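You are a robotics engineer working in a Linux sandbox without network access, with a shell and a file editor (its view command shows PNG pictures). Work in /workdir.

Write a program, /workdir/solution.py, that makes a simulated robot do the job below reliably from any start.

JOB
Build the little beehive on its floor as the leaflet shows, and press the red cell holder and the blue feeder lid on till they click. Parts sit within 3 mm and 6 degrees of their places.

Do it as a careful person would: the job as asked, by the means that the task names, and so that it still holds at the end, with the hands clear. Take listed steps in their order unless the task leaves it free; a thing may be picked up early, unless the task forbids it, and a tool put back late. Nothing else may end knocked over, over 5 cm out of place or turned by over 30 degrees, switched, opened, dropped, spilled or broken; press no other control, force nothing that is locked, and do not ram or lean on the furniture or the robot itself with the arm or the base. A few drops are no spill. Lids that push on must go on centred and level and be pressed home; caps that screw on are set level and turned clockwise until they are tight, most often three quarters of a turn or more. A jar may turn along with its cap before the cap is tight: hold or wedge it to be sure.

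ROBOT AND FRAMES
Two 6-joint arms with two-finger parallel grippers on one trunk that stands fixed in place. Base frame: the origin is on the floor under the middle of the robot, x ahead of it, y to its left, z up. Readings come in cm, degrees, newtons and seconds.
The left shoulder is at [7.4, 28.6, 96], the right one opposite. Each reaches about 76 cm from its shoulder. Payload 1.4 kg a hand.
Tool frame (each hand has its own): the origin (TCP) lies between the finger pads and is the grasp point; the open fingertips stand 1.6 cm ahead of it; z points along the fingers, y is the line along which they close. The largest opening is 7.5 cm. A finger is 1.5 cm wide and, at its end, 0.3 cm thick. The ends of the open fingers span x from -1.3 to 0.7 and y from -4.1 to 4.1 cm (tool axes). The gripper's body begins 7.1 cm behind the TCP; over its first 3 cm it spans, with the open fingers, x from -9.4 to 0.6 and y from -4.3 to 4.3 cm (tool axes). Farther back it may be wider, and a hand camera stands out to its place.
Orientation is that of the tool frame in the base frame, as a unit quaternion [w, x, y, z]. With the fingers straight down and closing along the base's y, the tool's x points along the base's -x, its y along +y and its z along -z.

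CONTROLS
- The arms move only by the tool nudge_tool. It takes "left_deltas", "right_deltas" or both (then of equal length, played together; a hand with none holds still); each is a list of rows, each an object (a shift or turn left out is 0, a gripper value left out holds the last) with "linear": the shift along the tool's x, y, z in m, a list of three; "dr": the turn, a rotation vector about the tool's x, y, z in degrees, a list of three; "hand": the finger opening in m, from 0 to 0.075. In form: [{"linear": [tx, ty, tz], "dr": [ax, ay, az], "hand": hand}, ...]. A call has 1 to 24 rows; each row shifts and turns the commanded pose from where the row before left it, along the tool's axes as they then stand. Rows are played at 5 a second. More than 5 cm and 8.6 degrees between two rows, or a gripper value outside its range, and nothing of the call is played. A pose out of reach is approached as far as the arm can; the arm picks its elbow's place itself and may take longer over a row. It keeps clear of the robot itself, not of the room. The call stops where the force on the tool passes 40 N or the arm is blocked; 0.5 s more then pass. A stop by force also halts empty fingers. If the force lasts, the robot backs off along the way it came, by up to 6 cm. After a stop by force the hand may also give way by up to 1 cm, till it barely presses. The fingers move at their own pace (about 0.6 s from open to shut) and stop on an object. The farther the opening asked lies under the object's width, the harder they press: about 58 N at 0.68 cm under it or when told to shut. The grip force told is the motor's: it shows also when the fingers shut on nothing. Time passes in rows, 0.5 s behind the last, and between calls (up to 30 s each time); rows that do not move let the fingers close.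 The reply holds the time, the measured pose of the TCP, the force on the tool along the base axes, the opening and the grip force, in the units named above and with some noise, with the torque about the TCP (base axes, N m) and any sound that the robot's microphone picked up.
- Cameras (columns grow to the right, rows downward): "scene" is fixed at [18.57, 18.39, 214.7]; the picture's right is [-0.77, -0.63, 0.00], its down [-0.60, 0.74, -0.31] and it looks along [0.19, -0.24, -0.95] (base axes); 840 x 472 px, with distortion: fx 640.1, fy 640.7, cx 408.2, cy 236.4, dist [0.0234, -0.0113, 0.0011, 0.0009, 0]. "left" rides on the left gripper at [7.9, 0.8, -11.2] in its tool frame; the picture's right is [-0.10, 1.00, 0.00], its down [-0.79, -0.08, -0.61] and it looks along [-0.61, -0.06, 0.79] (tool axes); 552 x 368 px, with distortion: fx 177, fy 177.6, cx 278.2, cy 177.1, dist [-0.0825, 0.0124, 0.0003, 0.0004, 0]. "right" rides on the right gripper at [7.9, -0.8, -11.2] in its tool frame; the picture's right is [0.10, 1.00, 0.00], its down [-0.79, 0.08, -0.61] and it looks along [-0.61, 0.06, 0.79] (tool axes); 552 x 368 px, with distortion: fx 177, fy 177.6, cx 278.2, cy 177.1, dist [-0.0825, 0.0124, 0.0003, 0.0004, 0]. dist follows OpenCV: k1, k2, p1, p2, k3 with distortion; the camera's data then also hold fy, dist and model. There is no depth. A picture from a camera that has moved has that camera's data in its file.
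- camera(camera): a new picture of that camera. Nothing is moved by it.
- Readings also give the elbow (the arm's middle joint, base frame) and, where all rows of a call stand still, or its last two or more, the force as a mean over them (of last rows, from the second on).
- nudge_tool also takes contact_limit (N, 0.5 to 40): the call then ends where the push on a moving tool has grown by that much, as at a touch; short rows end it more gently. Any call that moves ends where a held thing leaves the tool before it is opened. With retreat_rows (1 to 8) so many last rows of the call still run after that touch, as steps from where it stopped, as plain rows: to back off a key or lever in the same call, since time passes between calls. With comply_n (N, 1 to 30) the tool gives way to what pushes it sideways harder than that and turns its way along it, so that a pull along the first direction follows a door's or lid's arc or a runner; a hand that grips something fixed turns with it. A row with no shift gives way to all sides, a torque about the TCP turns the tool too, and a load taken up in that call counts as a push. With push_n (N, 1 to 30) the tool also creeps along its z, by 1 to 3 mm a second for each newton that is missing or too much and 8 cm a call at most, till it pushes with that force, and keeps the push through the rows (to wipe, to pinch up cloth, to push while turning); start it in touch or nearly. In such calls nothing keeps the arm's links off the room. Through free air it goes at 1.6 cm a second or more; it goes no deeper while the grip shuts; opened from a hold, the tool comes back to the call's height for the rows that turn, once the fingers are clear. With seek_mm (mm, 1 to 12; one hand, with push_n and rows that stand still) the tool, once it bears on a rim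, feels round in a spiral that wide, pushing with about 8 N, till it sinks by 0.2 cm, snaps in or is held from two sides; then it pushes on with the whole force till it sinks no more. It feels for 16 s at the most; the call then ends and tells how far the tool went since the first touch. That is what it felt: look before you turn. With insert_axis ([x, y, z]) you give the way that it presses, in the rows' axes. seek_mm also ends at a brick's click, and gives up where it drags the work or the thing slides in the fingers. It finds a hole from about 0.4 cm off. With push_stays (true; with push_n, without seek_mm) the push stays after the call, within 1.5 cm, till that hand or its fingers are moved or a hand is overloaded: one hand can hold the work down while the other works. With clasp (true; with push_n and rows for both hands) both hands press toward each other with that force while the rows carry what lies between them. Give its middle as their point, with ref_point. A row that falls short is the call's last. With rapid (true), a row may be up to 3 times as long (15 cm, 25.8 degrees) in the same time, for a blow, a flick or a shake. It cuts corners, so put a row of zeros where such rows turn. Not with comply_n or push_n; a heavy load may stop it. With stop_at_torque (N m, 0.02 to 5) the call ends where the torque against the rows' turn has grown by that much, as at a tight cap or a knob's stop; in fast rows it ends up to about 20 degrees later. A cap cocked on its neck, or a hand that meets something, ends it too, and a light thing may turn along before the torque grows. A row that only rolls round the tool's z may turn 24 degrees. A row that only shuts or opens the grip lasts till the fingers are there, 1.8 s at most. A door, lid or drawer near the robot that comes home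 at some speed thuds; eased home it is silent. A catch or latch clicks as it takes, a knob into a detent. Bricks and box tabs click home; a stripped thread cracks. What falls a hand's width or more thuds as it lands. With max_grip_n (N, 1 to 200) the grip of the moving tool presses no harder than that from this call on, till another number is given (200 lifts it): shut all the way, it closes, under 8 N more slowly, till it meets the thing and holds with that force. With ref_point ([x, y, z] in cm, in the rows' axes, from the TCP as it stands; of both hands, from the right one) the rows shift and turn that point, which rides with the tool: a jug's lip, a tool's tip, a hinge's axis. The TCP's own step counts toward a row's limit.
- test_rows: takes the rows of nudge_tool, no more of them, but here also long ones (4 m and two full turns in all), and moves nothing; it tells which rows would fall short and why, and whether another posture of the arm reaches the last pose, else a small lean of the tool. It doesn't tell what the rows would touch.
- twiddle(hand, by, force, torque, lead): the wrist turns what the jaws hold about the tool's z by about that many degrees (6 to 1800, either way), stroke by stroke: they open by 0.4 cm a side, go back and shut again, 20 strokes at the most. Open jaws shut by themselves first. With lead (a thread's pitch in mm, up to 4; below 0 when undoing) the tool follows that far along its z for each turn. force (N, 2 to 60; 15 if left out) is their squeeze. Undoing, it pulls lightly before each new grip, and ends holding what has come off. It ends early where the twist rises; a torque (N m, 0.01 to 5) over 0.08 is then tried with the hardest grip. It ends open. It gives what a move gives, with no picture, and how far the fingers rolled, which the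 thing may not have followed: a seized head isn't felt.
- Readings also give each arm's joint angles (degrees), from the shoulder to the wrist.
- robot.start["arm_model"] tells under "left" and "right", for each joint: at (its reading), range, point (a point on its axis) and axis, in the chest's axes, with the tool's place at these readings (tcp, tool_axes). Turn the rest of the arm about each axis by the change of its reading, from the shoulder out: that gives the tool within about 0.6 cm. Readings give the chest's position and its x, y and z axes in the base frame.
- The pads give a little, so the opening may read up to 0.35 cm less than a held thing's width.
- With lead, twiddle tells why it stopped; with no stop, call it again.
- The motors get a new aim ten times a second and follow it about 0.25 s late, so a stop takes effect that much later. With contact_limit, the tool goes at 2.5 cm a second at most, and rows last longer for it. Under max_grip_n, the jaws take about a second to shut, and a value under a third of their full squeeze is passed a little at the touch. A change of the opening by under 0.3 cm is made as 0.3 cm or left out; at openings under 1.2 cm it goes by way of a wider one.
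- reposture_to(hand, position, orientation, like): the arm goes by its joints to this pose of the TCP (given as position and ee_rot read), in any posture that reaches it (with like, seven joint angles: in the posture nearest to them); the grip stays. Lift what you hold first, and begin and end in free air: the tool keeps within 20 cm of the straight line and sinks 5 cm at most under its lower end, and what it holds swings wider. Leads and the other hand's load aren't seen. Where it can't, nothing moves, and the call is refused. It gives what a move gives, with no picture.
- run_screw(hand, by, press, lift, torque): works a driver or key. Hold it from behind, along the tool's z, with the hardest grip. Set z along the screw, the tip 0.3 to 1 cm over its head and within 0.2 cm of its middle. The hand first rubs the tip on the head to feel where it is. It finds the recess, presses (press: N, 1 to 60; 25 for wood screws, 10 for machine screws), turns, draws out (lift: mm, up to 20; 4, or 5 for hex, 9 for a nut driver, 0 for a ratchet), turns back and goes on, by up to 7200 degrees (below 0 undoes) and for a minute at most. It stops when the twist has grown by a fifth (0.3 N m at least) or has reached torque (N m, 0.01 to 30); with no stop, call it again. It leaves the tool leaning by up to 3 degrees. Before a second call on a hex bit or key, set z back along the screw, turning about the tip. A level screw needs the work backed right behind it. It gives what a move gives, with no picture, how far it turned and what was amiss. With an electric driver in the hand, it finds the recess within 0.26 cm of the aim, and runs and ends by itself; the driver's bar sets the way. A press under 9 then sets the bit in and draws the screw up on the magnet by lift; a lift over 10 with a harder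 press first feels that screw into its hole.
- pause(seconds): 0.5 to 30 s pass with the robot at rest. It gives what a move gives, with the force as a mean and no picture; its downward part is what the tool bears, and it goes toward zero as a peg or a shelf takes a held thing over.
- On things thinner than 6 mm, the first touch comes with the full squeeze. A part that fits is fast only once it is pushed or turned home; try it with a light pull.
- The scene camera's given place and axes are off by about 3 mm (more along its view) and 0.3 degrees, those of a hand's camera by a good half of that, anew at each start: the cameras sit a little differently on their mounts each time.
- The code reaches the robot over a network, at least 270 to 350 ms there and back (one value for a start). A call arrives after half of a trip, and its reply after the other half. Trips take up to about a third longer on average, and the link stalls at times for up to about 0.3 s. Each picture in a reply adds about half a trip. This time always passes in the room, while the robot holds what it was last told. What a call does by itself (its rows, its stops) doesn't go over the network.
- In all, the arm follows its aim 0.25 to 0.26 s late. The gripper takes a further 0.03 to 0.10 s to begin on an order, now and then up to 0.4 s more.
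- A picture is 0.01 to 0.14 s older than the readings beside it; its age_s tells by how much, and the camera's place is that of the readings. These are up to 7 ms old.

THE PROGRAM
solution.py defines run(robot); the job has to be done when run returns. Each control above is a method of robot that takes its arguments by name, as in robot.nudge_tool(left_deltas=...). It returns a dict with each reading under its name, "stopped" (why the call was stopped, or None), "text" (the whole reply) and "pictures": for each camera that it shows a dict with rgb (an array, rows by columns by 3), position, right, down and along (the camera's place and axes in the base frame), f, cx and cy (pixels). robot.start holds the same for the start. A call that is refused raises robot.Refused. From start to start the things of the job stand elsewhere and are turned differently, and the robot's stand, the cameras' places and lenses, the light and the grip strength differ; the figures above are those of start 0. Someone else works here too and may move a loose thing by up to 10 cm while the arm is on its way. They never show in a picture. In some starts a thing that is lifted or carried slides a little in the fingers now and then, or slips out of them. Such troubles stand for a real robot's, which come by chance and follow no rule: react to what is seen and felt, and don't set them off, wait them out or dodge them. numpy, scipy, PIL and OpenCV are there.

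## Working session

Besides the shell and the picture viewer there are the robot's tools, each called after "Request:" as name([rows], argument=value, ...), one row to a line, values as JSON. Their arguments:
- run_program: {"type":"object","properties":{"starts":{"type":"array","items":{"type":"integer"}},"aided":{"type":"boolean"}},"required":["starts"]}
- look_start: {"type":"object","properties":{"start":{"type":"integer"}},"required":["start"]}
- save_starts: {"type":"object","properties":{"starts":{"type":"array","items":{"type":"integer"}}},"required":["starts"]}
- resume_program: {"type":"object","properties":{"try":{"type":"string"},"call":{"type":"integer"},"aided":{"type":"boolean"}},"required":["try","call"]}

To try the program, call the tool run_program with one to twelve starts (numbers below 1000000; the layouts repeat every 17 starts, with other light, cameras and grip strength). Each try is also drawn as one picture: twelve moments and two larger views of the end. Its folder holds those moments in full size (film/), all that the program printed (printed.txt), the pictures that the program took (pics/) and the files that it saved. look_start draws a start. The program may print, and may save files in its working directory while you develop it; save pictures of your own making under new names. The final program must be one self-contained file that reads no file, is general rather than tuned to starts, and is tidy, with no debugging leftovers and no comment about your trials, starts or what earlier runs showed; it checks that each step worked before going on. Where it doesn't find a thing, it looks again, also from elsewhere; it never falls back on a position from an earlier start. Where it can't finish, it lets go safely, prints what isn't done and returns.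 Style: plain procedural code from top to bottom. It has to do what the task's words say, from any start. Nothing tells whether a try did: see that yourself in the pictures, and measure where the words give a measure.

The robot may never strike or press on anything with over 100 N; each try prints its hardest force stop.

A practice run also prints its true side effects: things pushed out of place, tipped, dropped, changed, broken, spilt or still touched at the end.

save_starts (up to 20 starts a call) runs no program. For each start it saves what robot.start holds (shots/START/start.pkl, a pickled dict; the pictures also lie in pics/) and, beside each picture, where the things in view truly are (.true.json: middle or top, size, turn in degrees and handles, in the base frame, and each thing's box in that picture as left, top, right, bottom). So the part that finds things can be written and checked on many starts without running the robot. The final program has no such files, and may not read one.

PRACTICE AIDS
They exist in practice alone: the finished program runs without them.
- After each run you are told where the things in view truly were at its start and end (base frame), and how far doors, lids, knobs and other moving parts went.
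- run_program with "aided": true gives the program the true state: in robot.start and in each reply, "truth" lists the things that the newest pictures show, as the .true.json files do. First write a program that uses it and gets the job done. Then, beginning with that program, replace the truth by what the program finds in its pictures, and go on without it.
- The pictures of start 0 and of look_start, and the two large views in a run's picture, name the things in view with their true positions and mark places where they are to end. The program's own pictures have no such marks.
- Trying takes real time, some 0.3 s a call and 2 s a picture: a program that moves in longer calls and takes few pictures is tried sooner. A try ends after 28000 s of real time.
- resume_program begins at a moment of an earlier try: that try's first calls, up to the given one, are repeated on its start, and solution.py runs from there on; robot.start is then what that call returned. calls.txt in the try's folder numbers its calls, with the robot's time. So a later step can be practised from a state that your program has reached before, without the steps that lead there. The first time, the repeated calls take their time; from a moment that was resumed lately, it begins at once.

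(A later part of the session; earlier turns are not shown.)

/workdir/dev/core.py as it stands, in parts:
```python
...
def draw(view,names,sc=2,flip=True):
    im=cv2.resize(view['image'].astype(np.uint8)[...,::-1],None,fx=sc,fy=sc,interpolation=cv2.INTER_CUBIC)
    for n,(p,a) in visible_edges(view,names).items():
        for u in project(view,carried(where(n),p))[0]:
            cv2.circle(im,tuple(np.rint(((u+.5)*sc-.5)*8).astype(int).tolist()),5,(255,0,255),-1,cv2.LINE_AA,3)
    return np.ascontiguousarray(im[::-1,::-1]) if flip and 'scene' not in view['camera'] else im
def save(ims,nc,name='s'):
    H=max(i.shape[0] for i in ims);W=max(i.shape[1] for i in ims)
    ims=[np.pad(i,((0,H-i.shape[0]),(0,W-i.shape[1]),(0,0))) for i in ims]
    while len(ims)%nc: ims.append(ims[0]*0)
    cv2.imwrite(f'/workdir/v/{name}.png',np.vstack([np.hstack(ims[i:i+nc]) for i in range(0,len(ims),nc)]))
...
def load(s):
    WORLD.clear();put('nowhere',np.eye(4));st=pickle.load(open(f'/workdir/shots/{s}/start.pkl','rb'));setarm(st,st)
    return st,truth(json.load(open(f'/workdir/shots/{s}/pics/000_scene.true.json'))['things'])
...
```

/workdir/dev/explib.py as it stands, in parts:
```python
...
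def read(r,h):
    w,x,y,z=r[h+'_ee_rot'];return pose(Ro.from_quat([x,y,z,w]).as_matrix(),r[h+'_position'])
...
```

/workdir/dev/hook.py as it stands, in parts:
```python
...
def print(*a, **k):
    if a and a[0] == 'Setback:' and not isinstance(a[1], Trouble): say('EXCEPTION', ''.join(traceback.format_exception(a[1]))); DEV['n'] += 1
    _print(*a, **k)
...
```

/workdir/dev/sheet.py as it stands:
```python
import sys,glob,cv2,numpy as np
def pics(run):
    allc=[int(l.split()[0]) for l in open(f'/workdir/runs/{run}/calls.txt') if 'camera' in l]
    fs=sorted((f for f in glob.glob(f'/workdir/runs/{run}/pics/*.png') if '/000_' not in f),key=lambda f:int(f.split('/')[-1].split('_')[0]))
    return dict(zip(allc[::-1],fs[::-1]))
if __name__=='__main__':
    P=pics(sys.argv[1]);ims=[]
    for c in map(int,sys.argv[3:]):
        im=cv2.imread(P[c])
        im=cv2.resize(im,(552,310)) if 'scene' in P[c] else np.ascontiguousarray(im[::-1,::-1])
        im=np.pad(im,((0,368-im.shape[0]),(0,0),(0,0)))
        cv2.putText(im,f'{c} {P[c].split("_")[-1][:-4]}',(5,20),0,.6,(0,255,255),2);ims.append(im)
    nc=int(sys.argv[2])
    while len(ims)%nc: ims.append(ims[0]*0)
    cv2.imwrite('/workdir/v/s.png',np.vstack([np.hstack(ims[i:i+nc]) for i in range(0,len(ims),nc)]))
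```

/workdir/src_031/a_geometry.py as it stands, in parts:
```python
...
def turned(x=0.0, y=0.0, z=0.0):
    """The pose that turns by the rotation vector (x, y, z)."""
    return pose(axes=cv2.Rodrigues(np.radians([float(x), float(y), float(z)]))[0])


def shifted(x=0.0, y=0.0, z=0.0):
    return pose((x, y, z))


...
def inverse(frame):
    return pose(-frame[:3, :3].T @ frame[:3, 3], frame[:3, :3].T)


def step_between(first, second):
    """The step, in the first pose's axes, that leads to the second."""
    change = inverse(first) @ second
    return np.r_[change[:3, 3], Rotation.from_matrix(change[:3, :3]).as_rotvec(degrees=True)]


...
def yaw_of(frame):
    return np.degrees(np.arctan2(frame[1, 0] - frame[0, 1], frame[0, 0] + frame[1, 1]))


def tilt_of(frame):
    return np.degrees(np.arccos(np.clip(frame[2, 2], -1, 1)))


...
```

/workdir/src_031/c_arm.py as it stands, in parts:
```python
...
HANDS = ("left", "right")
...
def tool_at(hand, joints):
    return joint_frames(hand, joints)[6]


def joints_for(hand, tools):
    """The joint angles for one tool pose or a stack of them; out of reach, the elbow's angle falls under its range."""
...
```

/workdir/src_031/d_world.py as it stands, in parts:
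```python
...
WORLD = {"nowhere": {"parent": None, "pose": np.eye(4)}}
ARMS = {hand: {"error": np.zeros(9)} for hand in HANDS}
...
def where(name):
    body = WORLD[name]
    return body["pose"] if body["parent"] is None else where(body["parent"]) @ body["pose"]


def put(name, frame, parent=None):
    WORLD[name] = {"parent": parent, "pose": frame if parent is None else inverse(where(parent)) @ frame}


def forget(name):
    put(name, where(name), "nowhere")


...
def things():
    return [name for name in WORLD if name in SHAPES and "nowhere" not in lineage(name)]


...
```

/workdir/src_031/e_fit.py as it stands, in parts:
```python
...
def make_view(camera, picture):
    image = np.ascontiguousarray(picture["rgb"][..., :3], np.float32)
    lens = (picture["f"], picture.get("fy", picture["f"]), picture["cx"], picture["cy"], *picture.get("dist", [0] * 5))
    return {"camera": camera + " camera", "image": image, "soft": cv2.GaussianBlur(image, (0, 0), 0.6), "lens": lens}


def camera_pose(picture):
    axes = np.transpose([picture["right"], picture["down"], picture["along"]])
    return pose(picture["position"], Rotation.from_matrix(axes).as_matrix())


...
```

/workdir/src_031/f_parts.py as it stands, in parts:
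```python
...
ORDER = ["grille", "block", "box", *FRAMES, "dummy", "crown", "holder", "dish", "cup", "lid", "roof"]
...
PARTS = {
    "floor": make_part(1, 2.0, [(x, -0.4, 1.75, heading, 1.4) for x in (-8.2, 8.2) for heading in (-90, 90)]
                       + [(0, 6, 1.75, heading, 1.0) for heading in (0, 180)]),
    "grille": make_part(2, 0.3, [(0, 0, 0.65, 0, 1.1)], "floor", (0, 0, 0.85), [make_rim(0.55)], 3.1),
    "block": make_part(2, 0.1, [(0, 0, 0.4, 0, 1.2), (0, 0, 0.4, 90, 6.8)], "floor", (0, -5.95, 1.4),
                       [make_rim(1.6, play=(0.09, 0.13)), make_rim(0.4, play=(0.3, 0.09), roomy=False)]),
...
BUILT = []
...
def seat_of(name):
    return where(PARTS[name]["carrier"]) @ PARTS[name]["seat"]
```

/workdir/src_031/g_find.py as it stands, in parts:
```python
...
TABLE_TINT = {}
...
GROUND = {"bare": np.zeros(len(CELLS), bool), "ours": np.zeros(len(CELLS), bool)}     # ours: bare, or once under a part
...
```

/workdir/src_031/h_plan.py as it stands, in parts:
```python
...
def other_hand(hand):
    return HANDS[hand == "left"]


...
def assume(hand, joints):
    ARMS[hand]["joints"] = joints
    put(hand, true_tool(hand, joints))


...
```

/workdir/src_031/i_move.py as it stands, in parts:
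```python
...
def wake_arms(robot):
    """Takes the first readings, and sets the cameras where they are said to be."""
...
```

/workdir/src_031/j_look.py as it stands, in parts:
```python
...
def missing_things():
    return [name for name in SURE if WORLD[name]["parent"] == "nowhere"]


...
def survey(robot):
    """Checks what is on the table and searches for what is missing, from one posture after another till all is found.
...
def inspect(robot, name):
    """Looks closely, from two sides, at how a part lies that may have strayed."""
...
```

View /workdir/v/s.png

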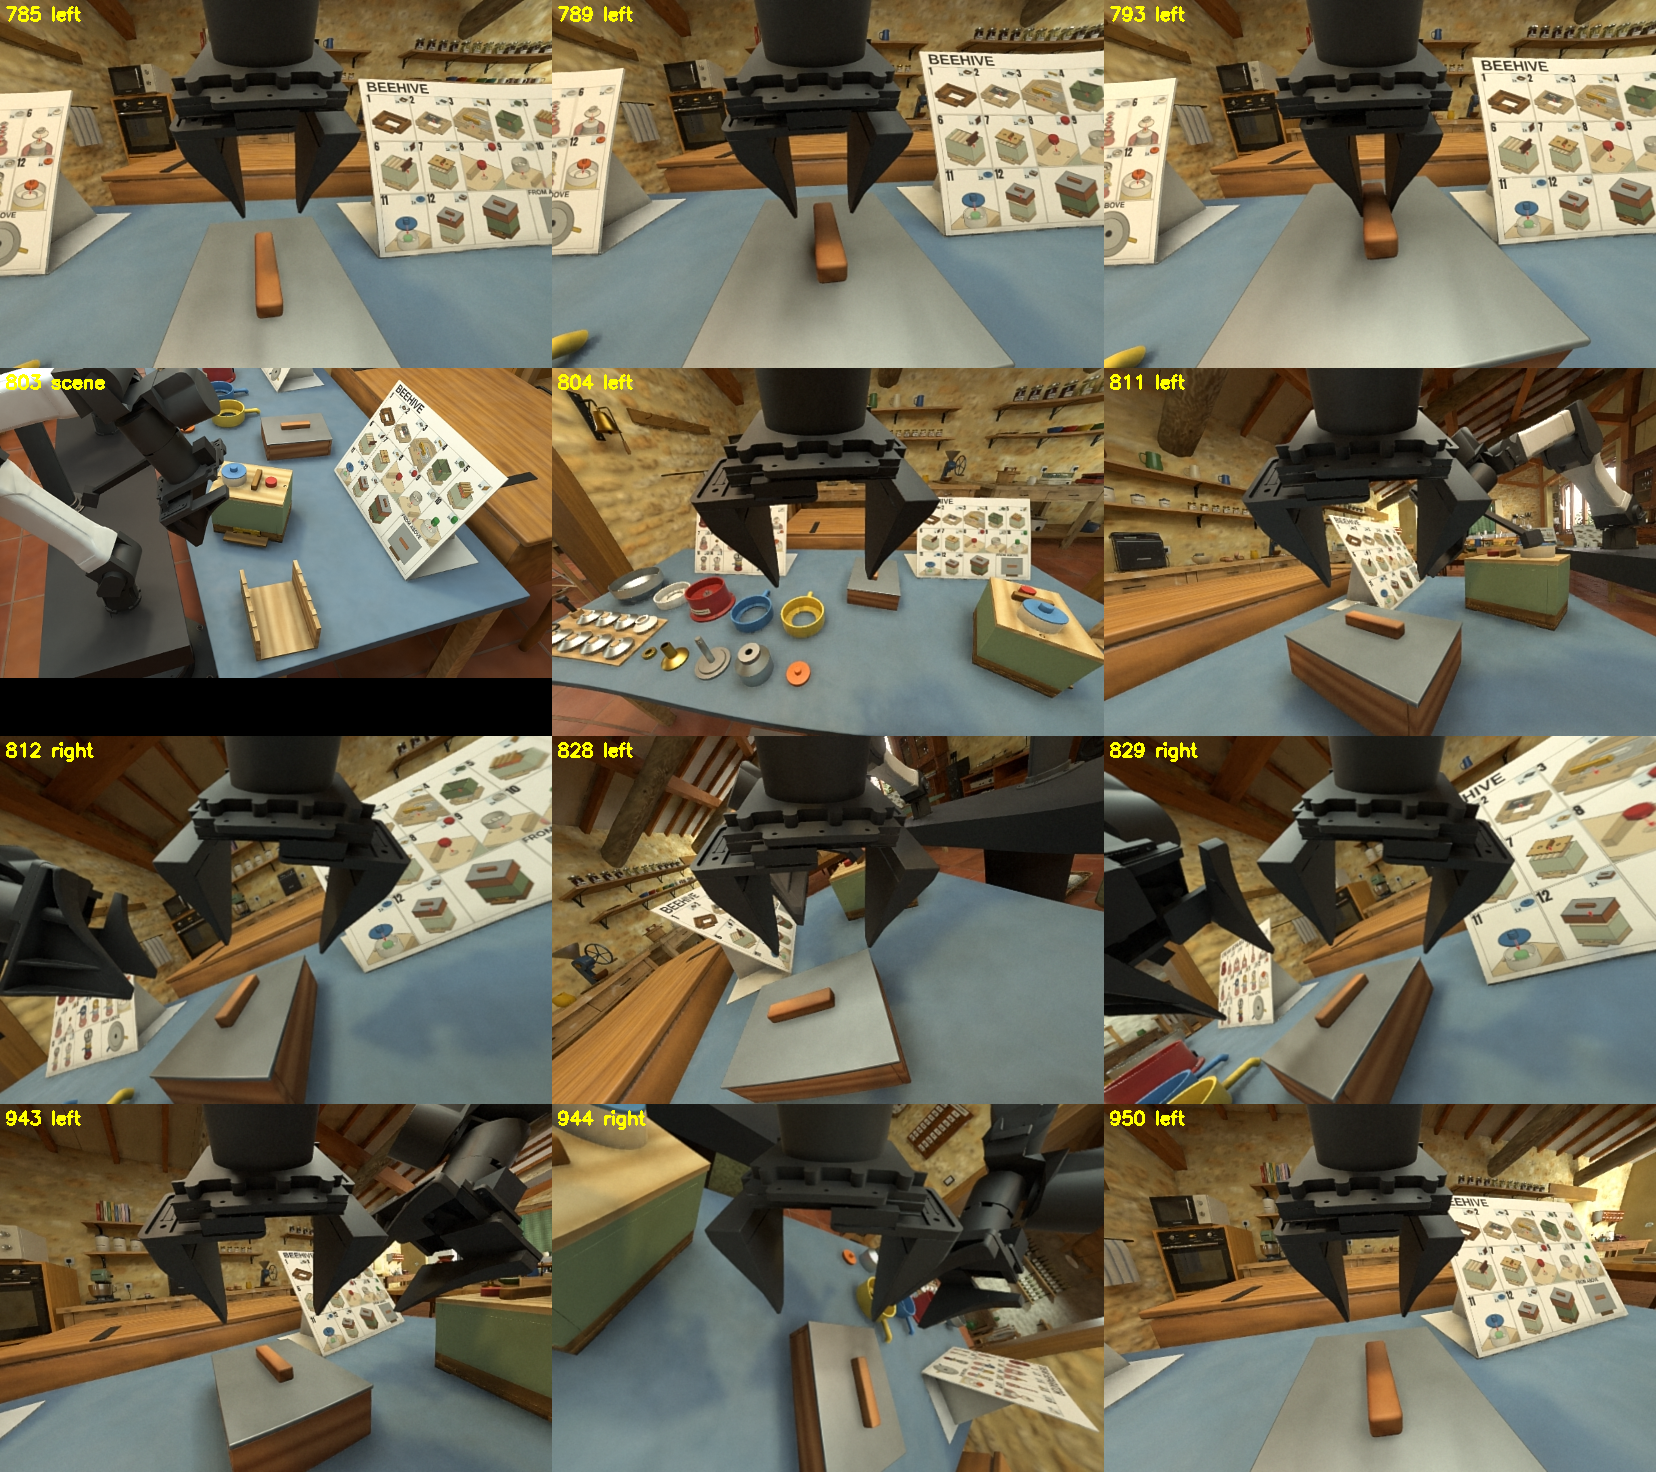

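```bash
cd /workdir && cat src/c_arm.py src/d_world.py src/e_fit.py | grep -v "^$"; python dev/sheet.py 031_start319 3 957 963 964 966 967 969 970 974 975 978 979 984
```

```text
# --------------------------------------------------------------------------------------------------------------- arms
# Joint angles are counted here as: swing, shoulder, elbow, wrist pitch, wrist yaw, roll; the same way on both arms.
HANDS = ("left", "right")
ARM_FOOT = {"left": np.array([6.0, 30.0, 96.0]), "right": np.array([6.0, -30.0, 96.0])}
LINKS = np.array([[0, 0, 0], [2, 0, 0], [0, 0, 26.4], [-6, 0, 24.5], [0, 0, 7.4], [0, 0, 0], [4.4, 0, 16.63]])
JOINT_AXES = np.eye(3)[[2, 1, 1, 1, 0, 2]]
JOINT_LOW = np.array([-140.0, -88.0, 14.0, -88.0, -88.0, -118.0])
JOINT_HIGH = np.array([140.0, 118.0, 175.0, 88.0, 88.0, 118.0])
def joint_frames(hand, joints):
    """The frames of the six joints and, last, of the tool."""
    frames = [pose(ARM_FOOT[hand])]
    for link, axis, angle in zip(LINKS, JOINT_AXES, joints):
        frames.append(frames[-1] @ shifted(*link) @ turned(*axis * angle))
    return frames[1:] + [frames[-1] @ shifted(*LINKS[6])]
def tool_at(hand, joints):
    return joint_frames(hand, joints)[6]
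def joints_for(hand, tools):
    """The joint angles for one tool pose or a stack of them; out of reach, the elbow's angle falls under its range."""
    axes = tools[..., :3, :3]
    wrist = tools[..., :3, 3] - axes @ LINKS[6] - ARM_FOOT[hand]
    swing = np.arctan2(wrist[..., 1], wrist[..., 0])
    cos, sin = np.cos(swing)[..., None], np.sin(swing)[..., None]
    outward, sideways = cos * axes[..., 0, :] + sin * axes[..., 1, :], cos * axes[..., 1, :] - sin * axes[..., 0, :]
    pitch = np.arctan2(outward[..., 2], axes[..., 2, 2]) % (2 * np.pi)
    out = length(wrist[..., :2]) - LINKS[1, 0] - LINKS[4, 2] * np.sin(pitch)
    up = wrist[..., 2] - LINKS[4, 2] * np.cos(pitch)
    upper, fore = length(LINKS[2:4])
    cos_bend = (out ** 2 + up ** 2 - upper ** 2 - fore ** 2) / (2 * upper * fore)
    bend = np.arccos(np.clip(cos_bend, -1, 1)) - np.maximum(cos_bend - 1, 0)
    shoulder = np.arctan2(out, up) - np.arctan2(fore * np.sin(bend), upper + fore * np.cos(bend))
    elbow = bend - np.arctan2(LINKS[3, 0], LINKS[3, 2])
    yaw, roll = np.arcsin(np.clip(-sideways[..., 2], -1, 1)), np.arctan2(sideways[..., 0], sideways[..., 1])
    return np.degrees(np.stack([swing, shoulder, elbow, pitch - shoulder - elbow, yaw, roll], axis=-1))
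def jacobian(hand, joints):
    """The tool's shift and turn, in the base's axes, for a degree of each joint."""
    frames = joint_frames(hand, joints)
    axes = np.array([frame[:3, :3] @ axis for frame, axis in zip(frames, JOINT_AXES)])
    levers = frames[6][:3, 3] - np.array([frame[:3, 3] for frame in frames[:6]])
    return np.vstack([np.radians(np.cross(axes, levers)).T, axes.T])
def read_tool(reply, hand):
    return pose(reply[hand + "_position"], Rotation.from_quat(np.roll(reply[hand + "_ee_rot"], -1)).as_matrix())
def read_joints(reply, hand):
    """The joint angles, from their own coarse readings and the finer reading of the tool's position."""
    side = 1 if hand == "right" else -1
    joints = (np.delete(reply[hand + "_joint angles"], 2) - [0, 0, 0, 0, 90, 0]) * [side, 1, 1, 1, side, side]
    chest = pose(reply["chest position"], np.transpose(reply["chest axes"])) @ shifted(z=-ARM_FOOT[hand][2])
    missing = into(chest, np.array(reply[hand + "_position"])) - tool_at(hand, joints)[:3, 3]
    rates = jacobian(hand, joints)[:3]
    return joints + rates.T @ np.linalg.solve(rates @ rates.T + 0.03 * np.eye(3), missing)
def row_between(first, second):
    step = step_between(first, second)
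    return {"linear": (step[:3] / 100).tolist(), "dr": step[3:].tolist()}
def tool_pose(place, heading=0.0, pitch=0.0, roll=0.0):
    """The tool with its fingers down, then pitched toward the heading and rolled about the fingers."""
    return shifted(*place) @ turned(z=heading) @ turned(y=180 - pitch) @ turned(z=roll)
# -------------------------------------------------------------------------------------------------------------- world
# WORLD holds what the program believes: each body's pose, relative to its parent where it has one. A held part is a
# child of its hand, a part that is built in is a child of the part that carries it, and a thing that has yet to be
# found is a child of "nowhere".
WORLD = {"nowhere": {"parent": None, "pose": np.eye(4)}}
ARMS = {hand: {"error": np.zeros(9)} for hand in HANDS}
RANDOM = np.random.default_rng(0)
class Trouble(Exception):
    """A step has not worked."""
def where(name):
    body = WORLD[name]
    return body["pose"] if body["parent"] is None else where(body["parent"]) @ body["pose"]
def put(name, frame, parent=None):
    WORLD[name] = {"parent": parent, "pose": frame if parent is None else inverse(where(parent)) @ frame}
def forget(name):
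    put(name, where(name), "nowhere")
def lineage(name):
    return [] if name is None else [name] + lineage(WORLD[name]["parent"])
def things():
    return [name for name in WORLD if name in SHAPES and "nowhere" not in lineage(name)]
def loose_things():
    return [name for name in things() if WORLD[name]["parent"] is None and name != "floor"]
def true_tool(hand, joints):
    """Where the tool truly is at these readings. An arm's error is six joint angles and a shift."""
    error = ARMS[hand]["error"]
    return shifted(*error[6:]) @ tool_at(hand, joints + error[:6])
def joints_to_read(hand, tool):
    error = ARMS[hand]["error"]
    return joints_for(hand, shifted(*-error[6:]) @ tool) - error[:6]
def corners(x, y, z):
    return np.array(list(itertools.product(x, y, z)), float)
def make_hull(points):
    hull = ConvexHull(points)
    return {"corners": points[hull.vertices], "planes": np.unique(np.round(hull.equations, 4), axis=0),
            "faces": points[hull.simplices]}
# The hand in the tool's axes; a finger as it stands on the side of +y with the grip shut.
FINGER_NECK = corners((-2.6, 0.65), (0, 0.58), (-1.2,))
FINGER_HULLS = [make_hull(np.vstack([corners((-0.35, 0.65), (0, 0.2), (1.6,)), FINGER_NECK])),
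                make_hull(np.vstack([FINGER_NECK, corners((-6.0, 0.65), (0, 2.3), (-5.4,)),
                                     corners((-7.5, 0.65), (0, 2.3), (-7.2,))]))]
PALM_HULLS = [make_hull(corners((-9.4, 0.65), (-4.3, 4.3), (-10.1, -6.4))),
              make_hull(corners((-7.4, -1.4), (-3.0, 3.0), (-19.0, -10.1)))]
CAMERA_HULLS = [make_hull(corners((6.8, 10.2), (-2.2, 2.2), (-13.6, -10.0))),
                make_hull(corners((-1.4, 8.0), (-1.2, 1.2), (-14.5, -12.0)))]
LINK_HULLS = {1: make_hull(corners((-4.5, 4.5), (-5.0, 5.0), (-4.0, 31.0))),
              2: make_hull(corners((-9.5, -2.0), (-4.0, 4.0), (-4.0, 28.0))),
              3: make_hull(corners((-8.5, 3.5), (-3.5, 3.5), (-3.0, 10.5)))}
def robot_hulls(hand, with_camera=True):
    """The arm's convex pieces, each with its pose."""
    tool, half = where(hand), ARMS[hand]["opening"] / 2
    frames = joint_frames(hand, ARMS[hand]["joints"])
    pieces = [(hull, frames[index]) for index, hull in LINK_HULLS.items()]
    pieces += [(hull, tool) for hull in PALM_HULLS + (CAMERA_HULLS if with_camera else [])]
    return pieces + [(hull, tool @ np.diag([1, side, 1, 1]) @ shifted(y=half))
                     for hull in FINGER_HULLS for side in (-1, 1)]
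def hull_hides(hull, eye, points, grown):
    normals, offsets = hull["planes"][:, :3], hull["planes"][:, 3] - grown
    rates = (points - eye) @ normals.T
    shares = -(normals @ eye + offsets) / np.where(np.abs(rates) < 1e-9, 1e-9, rates)
    return np.where(rates < 0, shares, 0).max(axis=1) < np.minimum(np.where(rates >= 0, shares, 1).min(axis=1), 1)
def robot_hides(camera, points):
    eye = where(camera)[:3, 3]
    hidden = np.zeros(len(points), bool)
    for hand in HANDS:
        own = hand in lineage(camera)
        for hull, frame in robot_hulls(hand, with_camera=not own):
            hidden |= hull_hides(hull, into(frame, eye), into(frame, points), 0.15 if own else 0.4)
    return hidden
def things_hide(camera, points, names):
    eye = where(camera)[:3, 3]
    hidden = np.zeros(len(points), bool)
    for name in names:
        frame = where(name)
        hidden |= first_hit(SHAPES[name], into(frame, eye), into(frame, points), -0.02) < 1
    return hidden
# ------------------------------------------------------------------------------------- fitting the shapes to pictures
PROFILE_STEP = 0.5      # pixels between the samples across an edge
EDGE_NOISE = 1.0        # pixels
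def make_view(camera, picture):
    image = np.ascontiguousarray(picture["rgb"][..., :3], np.float32)
    lens = (picture["f"], picture.get("fy", picture["f"]), picture["cx"], picture["cy"], *picture.get("dist", [0] * 5))
    return {"camera": camera + " camera", "image": image, "soft": cv2.GaussianBlur(image, (0, 0), 0.6), "lens": lens}
def camera_pose(picture):
    axes = np.transpose([picture["right"], picture["down"], picture["along"]])
    return pose(picture["position"], Rotation.from_matrix(axes).as_matrix())
def project(view, points):
    """The pixels of points in the base frame, and whether they lie in the picture."""
    fx, fy, cx, cy, k1, k2, p1, p2, k3 = view["lens"]
    local = into(where(view["camera"]), points)
    depth = np.maximum(local[..., 2], 1e-3)
    x, y = np.clip(local[..., 0] / depth, -3, 3), np.clip(local[..., 1] / depth, -3, 3)
    square = x * x + y * y
    radial = 1 + square * (k1 + square * (k2 + square * k3))
    u = cx + fx * (x * radial + 2 * p1 * x * y + p2 * (square + 2 * x * x))
    v = cy + fy * (y * radial + 2 * p2 * x * y + p1 * (square + 2 * y * y))
    rows, columns = view["image"].shape[:2]
    inside = (local[..., 2] > 1) & (u > 2) & (u < columns - 3) & (v > 2) & (v < rows - 3)
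    return np.stack([u, v], axis=-1), inside & (square < 1.5 * (cx ** 2 + cy ** 2) / fx ** 2)
def colours_at(image, pixels):
    """The picture's values at rows of pixels."""
    return cv2.remap(image, pixels.astype(np.float32), None, cv2.INTER_CUBIC, borderMode=cv2.BORDER_REPLICATE)
def visible_edges(view, names):
    """The points on these bodies' edges that the view should show, each in its body's own frame."""
    eye = where(view["camera"])[:3, 3]
    edges = {}
    for name in names:
        frame = where(name)
        points, along = outline_of(OUTLINES[name], into(frame, eye))
        world = carried(frame, points)
        pixels, inside = project(view, world)
        run = length(project(view, world + along @ frame[:3, :3].T * 0.25)[0] - pixels)
        keep = np.flatnonzero(inside & (np.cumsum(np.minimum(run / 2, 1)) % 1 < run / 2))
        if name in SHAPES:
            keep = keep[~things_hide(view["camera"], world[keep], things())]
            keep = keep[~robot_hides(view["camera"], world[keep])]
        if len(keep):
            edges[name] = points[keep], along[keep]
    return edges
def measure_edges(view, edges, reach):
    """For each edge point: how its pixel moves across the edge, and the picture's edges within reach of it."""
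    world = np.vstack([carried(where(name), points) for name, (points, _) in edges.items()])
    along = np.vstack([along @ where(name)[:3, :3].T for name, (_, along) in edges.items()])
    pixels = project(view, world)[0]
    motion = np.stack([project(view, world + 0.01 * axis)[0] - pixels for axis in np.eye(3)], axis=-1) / 0.01
    tangent = unit(np.einsum("nij,nj->ni", motion, along))
    normal = tangent[:, ::-1] * (1, -1)
    offsets = np.arange(-reach - 1, reach + 1.1, PROFILE_STEP)
    across = pixels[:, None] + offsets[:, None] * normal[:, None]
    profile = sum(colours_at(view["soft"], across + shift * tangent[:, None]) for shift in (-1.2, 0, 1.2)) / 3
    slope = length(profile[:, 2:] - profile[:, :-2]) / (2 * PROFILE_STEP)
    before, middle, after = slope[:, :-2], slope[:, 1:-1], slope[:, 2:]
    contrast = middle / (length(profile[:, 2:-2]) + 50)
    quality = np.where((middle > before) & (middle >= after) & (contrast > 0.015), contrast / (contrast + 0.06), 0)
    exact = offsets[2:-2] + PROFILE_STEP * (after - before) / np.maximum(4 * middle - 2 * before - 2 * after, 1e-6)
    best = np.argsort(-quality, axis=1)[:, :max(3, int(reach * 0.6))]
    return {"camera": view["camera"], "world": world, "push": np.einsum("ni,nij->nj", normal, motion),
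            "owner": np.concatenate([[name] * len(points) for name, (points, _) in edges.items()]),
            "offset": np.take_along_axis(exact, best, 1), "quality": np.take_along_axis(quality, best, 1)}
def edge_rates(found, name):
    """How far each edge point moves across its edge, in pixels, for each unit of a step of this body."""
    frame = where(name)
    moved = [owner for owner in set(found["owner"]) if name in lineage(owner)]
    sign = np.isin(found["owner"], moved).astype(float) - (name in lineage(found["camera"]))
    push = found["push"] @ frame[:3, :3] * sign[:, None]
    return np.c_[push, np.radians(np.cross(into(frame, found["world"]), push))]
def nearest_edges(offset, quality, expected, gate):
    """For expected offsets, with any number of leading axes: the likeliest edge's offset and its weight."""
    weight = quality / (1 + ((offset - expected[..., None]) / gate) ** 2) ** 2
    best = weight.argmax(axis=-1)[..., None]
    return np.take_along_axis(offset + 0 * weight, best, -1)[..., 0], np.take_along_axis(weight, best, -1)[..., 0]
def lock_on(views, names, body, spread, tries=150):
    """Moves one body to the best of many local fits, begun at random within its spread."""
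    edges = [(view, visible_edges(view, names)) for view in views]
    edges = [(view, seen) for view, seen in edges if seen]
    rates = [edge_rates(measure_edges(view, seen, 2), body) * spread for view, seen in edges]
    if not edges or np.count_nonzero(length(np.vstack(rates))) < 12:
        return
    rates = np.vstack(rates)
    used = RANDOM.permutation(np.flatnonzero(length(rates)))[:400]
    reach = int(np.clip(2.5 * np.percentile(length(rates[used]), 80) + 3, 5, 30))
    found = [measure_edges(view, seen, reach) for view, seen in edges]
    offset, quality = (np.vstack([part[key] for part in found])[used] for key in ("offset", "quality"))
    rates = rates[used]
    grid = np.arange(-reach - 6, reach + 6.1, 0.25)
    squares = (rates[:, :, None] * rates[:, None]).reshape(-1, 36)
    steps = RANDOM.normal(size=(tries, 6)) * np.linspace(0, 1.4, tries)[:, None] ** 0.5
    for gate in (4.0, 2.5, 1.5):
        targets, weights = nearest_edges(offset, quality, grid[:, None] + 0 * offset[:, 0], gate)
        for _ in range(4):
            cells = np.clip(np.rint((steps @ rates.T - grid[0]) / 0.25), 0, len(grid) - 1).astype(int)
            target, weight = (np.take_along_axis(table, cells, 0) for table in (targets, weights))
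            normal = (weight @ squares).reshape(-1, 6, 6) + np.eye(6) * gate ** 2
            steps = np.linalg.solve(normal, ((weight * target) @ rates)[..., None])[..., 0]
    best = np.argmax(weight.sum(axis=1) - (0.3 + len(used) / 300) * np.sum(steps ** 2, axis=1))
    WORLD[body]["pose"] = WORLD[body]["pose"] @ stepped(steps[best] * spread)
def refine(views, names, spreads, expected):
    """Fits all bodies in spreads together, each held toward its expected pose. Returns for each name how many edge
    points should show and what share of them does."""
    bodies = list(spreads)
    scale = np.concatenate([spreads[body] for body in bodies])
    for gates in ((2.0, 1.5, 1.2), (1.2, 1.0, 1.0, 1.0)):
        edges = [(view, visible_edges(view, names)) for view in views]
        found = [measure_edges(view, seen, 4) for view, seen in edges if seen]
        if not found:
            return {name: (0, 0.0) for name in names}
        rates = np.vstack([np.hstack([edge_rates(part, body) for body in bodies]) for part in found]) * scale
        offset, quality = (np.vstack([part[key] for part in found]) for key in ("offset", "quality"))
        strayed = np.concatenate([step_between(expected[body], WORLD[body]["pose"]) for body in bodies]) / scale
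        step = np.zeros(len(scale))
        for gate in gates:
            target, weight = nearest_edges(offset, quality, rates @ step, gate)
            weighted = rates.T * weight / EDGE_NOISE ** 2
            step = np.linalg.solve(weighted @ rates + np.eye(len(scale)), weighted @ target - strayed)
        for body, change in zip(bodies, (step * scale).reshape(-1, 6)):
            WORLD[body]["pose"] = WORLD[body]["pose"] @ stepped(change)
    owner = np.concatenate([part["owner"] for part in found])
    matched = ((np.abs(offset - (rates @ step)[:, None]) < 0.8) & (quality > 0)).any(axis=1)
    return {name: (np.sum(owner == name), matched[owner == name].sum() / max(1, np.sum(owner == name)))
            for name in names}
```

View /workdir/v/s.png

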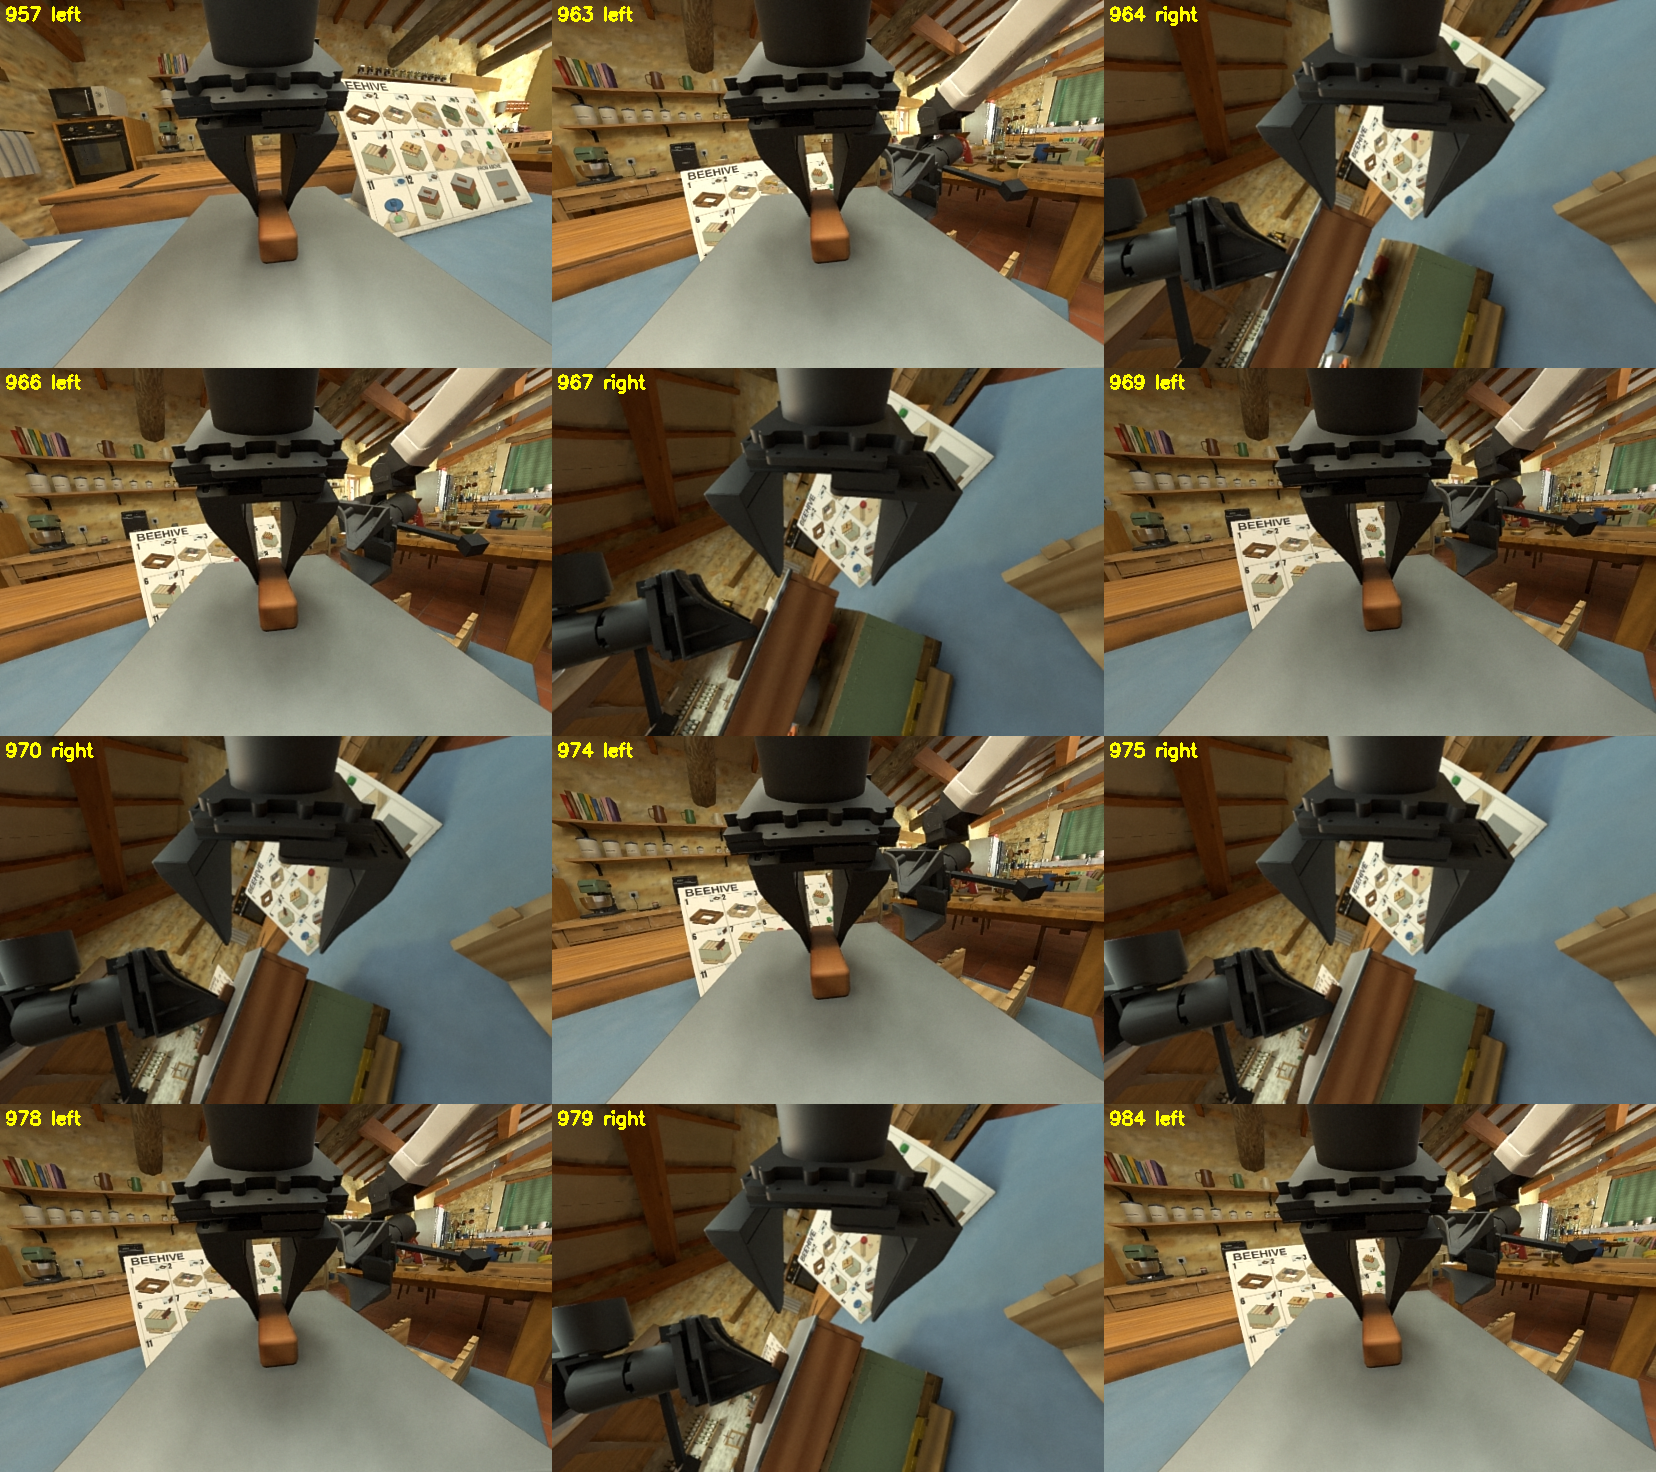

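Request:
save_starts(starts=[319])

```text
shots/319: start.pkl, pics/000_scene.true.json, pics/000_right.true.json, pics/000_left.true.json
```

```bash
cd /workdir && export OMP_NUM_THREADS=1 OPENBLAS_NUM_THREADS=1 && cat > dev/t16.py <<'E'
exec(open('/workdir/dev/core.py').read())
import sheet
RUN='031_start319';P=sheet.pics(RUN);CALLS=sorted(P)
st=pickle.load(open('/workdir/shots/319/start.pkl','rb'))
class R: start=st
wake_arms(R)
MOUNT={h:inverse(tool_at(h,ARMS[h]['joints']))@camera_pose(st['pictures'][h]) for h in HANDS}
POS={'i':0}
def goto(c): POS['i']=CALLS.index(c)
def pic(c): return {**json.load(open(P[c][:-3]+'json')),'rgb':cv2.imread(P[c])[...,::-1]}
def travel(robot,h,goal,opening=None): assume(h,np.array(goal,float)); ARMS[h]['opening']=7.5
def plan_watch(w,n,d): return ARMS[other_hand(w)]['joints']
def take_views(robot,cams):
    V=[]
    for cam in cams:
        c=CALLS[POS['i']];POS['i']+=1;assert cam in P[c],(c,cam,P[c]);p=pic(c)
        if cam in HANDS: assume(cam,joints_for(cam,camera_pose(p)@inverse(MOUNT[cam])))
        V.append(make_view(cam,p))
    POS['V']=V
    return V
def state(): return copy.deepcopy((WORLD,ARMS,TABLE_TINT,BUILT,GROUND))
def setstate(s):
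    s=copy.deepcopy(s)
    for a,b in zip((WORLD,ARMS,TABLE_TINT,GROUND),(s[0],s[1],s[2],s[4])): a.clear();a.update(b)
    BUILT[:]=s[3]
if __name__=='__main__':
    print([(c,P[c].split('_')[-1][:-4]) for c in CALLS[:14]])
    survey(None);print(POS['i'],missing_things())
    print({n:where(n)[:3,3].round(1) for n in things()})
    pickle.dump(state(),open('/workdir/v/s319.pkl','wb'))
E
time python dev/t16.py
```

```text
[(5, 'scene'), (10, 'scene'), (15, 'left'), (16, 'right'), (17, 'scene'), (18, 'left'), (19, 'right'), (24, 'scene'), (25, 'left'), (26, 'right'), (29, 'left'), (31, 'left'), (35, 'left'), (38, 'left')]
10 []
{'leaflet': array([ 66.2, -14.3,  74. ]), 'roof': array([59.7, 23.4, 74. ]), 'crown': array([30.1, 17.3, 74. ]), 'floor': array([ 45. , -11.8,  74. ]), 'stand': array([ 34.6, -36. ,  74. ]), 'box': array([ 53.8, -38.2,  74. ]), 'grille': array([26.4,  0.4, 74. ]), 'dish': array([ 28.5, -18.1,  74. ]), 'lid': array([54.4,  8.2, 74. ]), 'block': array([45.3,  6.7, 74. ]), 'holder': array([ 59.8, -20.3,  74. ]), 'cup': array([ 45.8, -24.7,  74. ]), 'frame 1': array([ 35.1, -29.2,  75.2]), 'frame 2': array([ 34.9, -32.6,  75.2]), 'frame 3': array([ 34.3, -39.4,  75.2]), 'frame 4': array([ 34.1, -42.8,  75.2]), 'dummy': array([ 34.6, -36. ,  75.2]), 'sheet': array([ 66.2, -14.3,  74.8])}
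real	0m19.977s
user	0m19.019s
sys	0m0.628s
```

```bash
cd /workdir && export OMP_NUM_THREADS=1 OPENBLAS_NUM_THREADS=1 && cat > dev/t17.py <<'E'
exec(open('/workdir/dev/t16.py').read().split("if __name__")[0])
setstate(pickle.load(open('/workdir/v/s319.pkl','rb')))
put('floor',shifted(38.15,-5.75,74)@turned(z=-30))
for n in ORDER[:-1]:
    put(n,seat_of(n),PARTS[n]['carrier']);BUILT.append(n)
put('roof',shifted(z=3)@where('roof'));forget('roof')
_find=find
def find(v,n,w=None):
    r=_find(v,n,w);print('  find',n,len(v),w,f'{r:.2f}',WORLD[n]['parent'],where(n)[:3,3],f'{yaw_of(where(n)):.0f} {tilt_of(where(n)):.0f}');return r
_fv=fit_views
def fit_views(v,s,b=1):
    w={h:where(h) for h in HANDS};f=_fv(v,s,b)
    print('  fit',{n:(int(a),round(float(c),2)) for n,(a,c) in f.items() if a>20},[step_between(w[h],where(h)) for h in HANDS]);return f
if __name__=='__main__':
  ims=[]
  for s,i in zip((803,820,837,854,871,888,903,920,935),(811,828,845,862,879,895,911,927,943)):
    print(s);goto(s);survey(None)
    if s==803: pickle.dump(state(),open('/workdir/v/s319b.pkl','wb'))
    goto(i);last=where('roof')
    try: inspect(None,'roof')
    except Trouble as e: print('  ',e)
    keep=dict(WORLD)
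    if 'roof' not in things(): put('roof',last)
    ims+=[draw(v,things(),1) for v in POS['V']];WORLD.update(keep)
    print('   err',ARMS['left']['error'],ARMS['right']['error'])
  save(ims[:12],3)
E
time python dev/t17.py
```

```text
803
  fit {'crown': (732, 0.89), 'floor': (560, 0.73), 'stand': (862, 0.92), 'box': (520, 0.84), 'dish': (292, 0.92), 'lid': (438, 0.92), 'block': (71, 0.85), 'holder': (152, 0.99)} [array([ 0.1 ,  0.02, -0.01, -0.  , -0.03, -0.06]), array([-0.01,  0.  , -0.06,  0.02,  0.03, -0.09])]
  find roof 3 50 0.82 None [60.25 23.28 74.  ] -10 0
  fit {'crown': (156, 0.92), 'floor': (113, 0.87), 'box': (162, 0.91), 'dish': (53, 0.83), 'lid': (29, 0.45), 'holder': (37, 0.84)} [array([-0.07,  0.7 , -0.  , -0.12,  0.14,  0.11]), array([0., 0., 0., 0., 0., 0.])]
  find roof 2 8 0.30 nowhere [60.25 23.28 74.  ] -10 0
   the roof isn't where it was expected
   err [-0.27  0.66 -0.67  1.44  0.5   3.45  0.61  0.24  0.36] [ 0.43 -1.3  -0.68 -1.14  0.16 -3.95 -0.68 -0.08  0.02]
820
  fit {'crown': (723, 0.88), 'floor': (561, 0.71), 'stand': (887, 0.92), 'box': (504, 0.87), 'dish': (298, 0.92), 'lid': (400, 0.89), 'block': (73, 0.78), 'holder': (159, 0.98)} [array([-0.01,  0.01,  0.  ,  0.01, -0.03,  0.03]), array([ 0.02,  0.02, -0.02,  0.04,  0.  ,  0.03])]
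  find roof 3 50 0.89 None [60.24 23.27 74.  ] -9 0
  fit {'crown': (24, 0.96), 'floor': (29, 0.86), 'box': (38, 1.0)} [array([ 0.43,  0.26,  0.01, -0.17,  0.68,  0.03]), array([0., 0., 0., 0., 0., 0.])]
  find roof 2 8 0.38 nowhere [60.24 23.27 74.  ] -9 0
   the roof isn't where it was expected
   err [-0.13  0.18 -0.48  1.6   0.26  3.44  0.47  0.23  0.08] [ 0.43 -1.32 -0.66 -1.14  0.2  -3.92 -0.69 -0.08  0.01]
837
  fit {'crown': (717, 0.87), 'floor': (578, 0.73), 'stand': (844, 0.92), 'box': (509, 0.85), 'dish': (301, 0.93), 'lid': (453, 0.92), 'block': (71, 0.79), 'holder': (154, 0.97)} [array([-0.08,  0.  ,  0.03,  0.03, -0.02,  0.11]), array([ 0.02,  0.08, -0.06,  0.14,  0.02,  0.06])]
  find roof 3 50 0.90 None [60.24 23.27 74.  ] 170 0
  fit {'crown': (211, 0.9), 'floor': (139, 0.76), 'box': (195, 0.9), 'dish': (107, 0.91), 'lid': (129, 0.83), 'holder': (47, 0.94)} [array([ 0.32,  0.26,  0.15, -0.41,  0.3 , -0.18]), array([0., 0., 0., 0., 0., 0.])]
  find roof 2 8 0.33 nowhere [60.24 23.27 74.  ] 170 0
   the roof isn't where it was expected
   err [-0.05  0.24 -0.43  1.73  0.32  3.2   0.43  0.19  0.  ] [ 0.39 -1.27 -0.68 -1.11  0.26 -3.72 -0.68 -0.11  0.03]
854
  fit {'crown': (718, 0.88), 'floor': (587, 0.75), 'stand': (878, 0.91), 'box': (506, 0.86), 'dish': (300, 0.94), 'lid': (415, 0.88), 'block': (70, 0.83), 'holder': (158, 0.97)} [array([-0.05,  0.03,  0.02,  0.03,  0.03,  0.04]), array([ 0.01,  0.01, -0.04,  0.03,  0.01,  0.03])]
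  find roof 3 50 0.85 None [60.23 23.23 74.  ] -10 0
  fit {'crown': (149, 0.9), 'floor': (132, 0.88), 'box': (158, 0.83), 'dish': (95, 0.97), 'lid': (94, 0.88), 'holder': (33, 0.82)} [array([-0.11,  0.5 ,  0.15, -0.12,  0.84, -0.02]), array([0., 0., 0., 0., 0., 0.])]
  find roof 2 8 0.28 nowhere [60.23 23.23 74.  ] -10 0
   the roof isn't where it was expected
   err [-0.28  0.46 -0.85  2.23  0.15  3.61  0.91  0.16  0.21] [ 0.44 -1.37 -0.68 -1.05  0.23 -3.83 -0.7  -0.03  0.02]
871
  fit {'crown': (731, 0.89), 'floor': (550, 0.75), 'stand': (871, 0.92), 'box': (525, 0.88), 'dish': (299, 0.88), 'lid': (408, 0.9), 'block': (73, 0.77), 'holder': (156, 0.95)} [array([ 0.03, -0.01,  0.01, -0.01, -0.03, -0.02]), array([-0.02,  0.04, -0.04,  0.06, -0.01, -0.05])]
  find roof 3 50 0.94 None [60.12 22.93 74.  ] -10 0
  fit {'crown': (89, 0.82), 'box': (72, 0.96), 'holder': (45, 0.78)} [array([ 0.1 ,  0.18,  0.13, -0.32,  0.46, -0.12]), array([0., 0., 0., 0., 0., 0.])]
  find roof 2 8 0.28 nowhere [60.12 22.93 74.  ] -10 0
   the roof isn't where it was expected
   err [-0.3  -0.07 -0.64  2.67  0.39  3.6   0.73  0.22 -0.04] [ 0.41 -1.36 -0.7  -1.08  0.31 -3.85 -0.71 -0.08  0.03]
888
  fit {'crown': (726, 0.89), 'floor': (550, 0.75), 'stand': (865, 0.91), 'box': (514, 0.87), 'dish': (307, 0.91), 'lid': (397, 0.9), 'block': (74, 0.77), 'holder': (154, 0.97)} [array([-0.03,  0.01,  0.01,  0.01,  0.  ,  0.03]), array([ 0.  ,  0.02, -0.04,  0.04,  0.  ,  0.01])]
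  find roof 3 50 0.89 None [60.23 23.24 74.  ] 170 0
  fit {'crown': (39, 0.9), 'floor': (75, 0.95), 'box': (55, 1.0)} [array([ 0.38, -0.14,  0.26, -0.16, -0.03,  0.1 ]), array([-0.02, -0.25, -0.36,  0.62,  0.06,  0.07])]
  find roof 2 8 0.27 nowhere [60.23 23.24 74.  ] 170 0
   the roof isn't where it was expected
   err [-0.09  0.07 -0.42  1.71  0.85  3.34  0.65  0.32 -0.3 ] [ 0.31 -1.63 -0.66 -0.41  0.66 -4.01 -0.77 -0.17  0.09]
903
  fit {'crown': (728, 0.89), 'floor': (571, 0.74), 'stand': (868, 0.91), 'box': (523, 0.86), 'dish': (293, 0.9), 'lid': (386, 0.89), 'block': (71, 0.7), 'holder': (161, 0.99)} [array([ 0.01, -0.01, -0.03, -0.03, -0.  , -0.01]), array([ 0.01, -0.  ,  0.01, -0.01, -0.03, -0.  ])]
  find roof 3 50 0.91 None [60.21 23.23 74.  ] 170 0
  fit {'crown': (137, 0.96), 'floor': (146, 0.88), 'box': (149, 0.99), 'dish': (92, 0.85), 'lid': (107, 0.82)} [array([ 0.09,  0.25,  0.29, -0.23,  0.69,  0.25]), array([0., 0., 0., 0., 0., 0.])]
  find roof 2 8 0.43 None [60.47 22.98 74.  ] 170 0
   err [-0.24  0.17 -0.84  2.56  0.26  3.7   0.82  0.2  -0.09] [ 0.37 -1.5  -0.58 -1.11  0.22 -3.76 -0.68 -0.1   0.02]
920
  fit {'roof': (673, 0.94), 'crown': (724, 0.91), 'floor': (545, 0.68), 'stand': (874, 0.92), 'box': (520, 0.83), 'dish': (300, 0.92), 'lid': (453, 0.91), 'block': (70, 0.67), 'holder': (156, 0.98)} [array([-0.12,  0.  ,  0.08,  0.05,  0.2 , -0.08]), array([-0.22, -0.06,  0.11, -0.15,  0.3 , -0.07])]
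  fit {'crown': (57, 0.81), 'floor': (75, 0.92), 'box': (78, 0.92), 'dish': (27, 0.96)} [array([0.28, 0.07, 0.26, 0.38, 0.89, 0.03]), array([ 0.72, -0.46, -0.27,  0.06, -0.14,  0.4 ])]
  find roof 2 8 0.33 nowhere [60.34 23.02 74.  ] 170 0
   the roof isn't where it was expected
   err [-0.26  0.27 -0.96  2.83  0.2   3.71  0.94  0.16 -0.16] [ 0.3  -1.83  0.16 -1.78  0.27 -3.25 -1.53 -0.37 -0.26]
935
  fit {'crown': (725, 0.89), 'floor': (563, 0.74), 'stand': (886, 0.92), 'box': (519, 0.86), 'dish': (304, 0.9), 'lid': (394, 0.9), 'block': (72, 0.76), 'holder': (156, 0.97)} [array([ 0.01,  0.01,  0.  ,  0.03, -0.02, -0.01]), array([-0.03, -0.01,  0.03, -0.02,  0.07, -0.  ])]
  find roof 3 50 0.95 None [60.29 22.95 74.  ] -10 0
  fit {'crown': (288, 0.95), 'floor': (218, 0.84), 'box': (221, 0.96), 'dish': (84, 0.83), 'lid': (22, 0.86), 'holder': (58, 0.93)} [array([ 0.54, -0.  ,  0.07, -0.44,  0.36, -0.23]), array([ 0.23,  0.76,  0.57, -0.17,  0.2 ,  0.21])]
  find roof 2 8 0.70 None [60.45 23.04 74.  ] -10 0
   err [-0.13 -0.11 -0.65  2.42  0.42  3.41  0.59  0.22 -0.34] [ 0.41 -0.28  0.1  -2.81  0.5  -3.41 -1.14 -0.23 -0.05]
real	1m16.374s
user	1m14.273s
sys	0m1.636s
```

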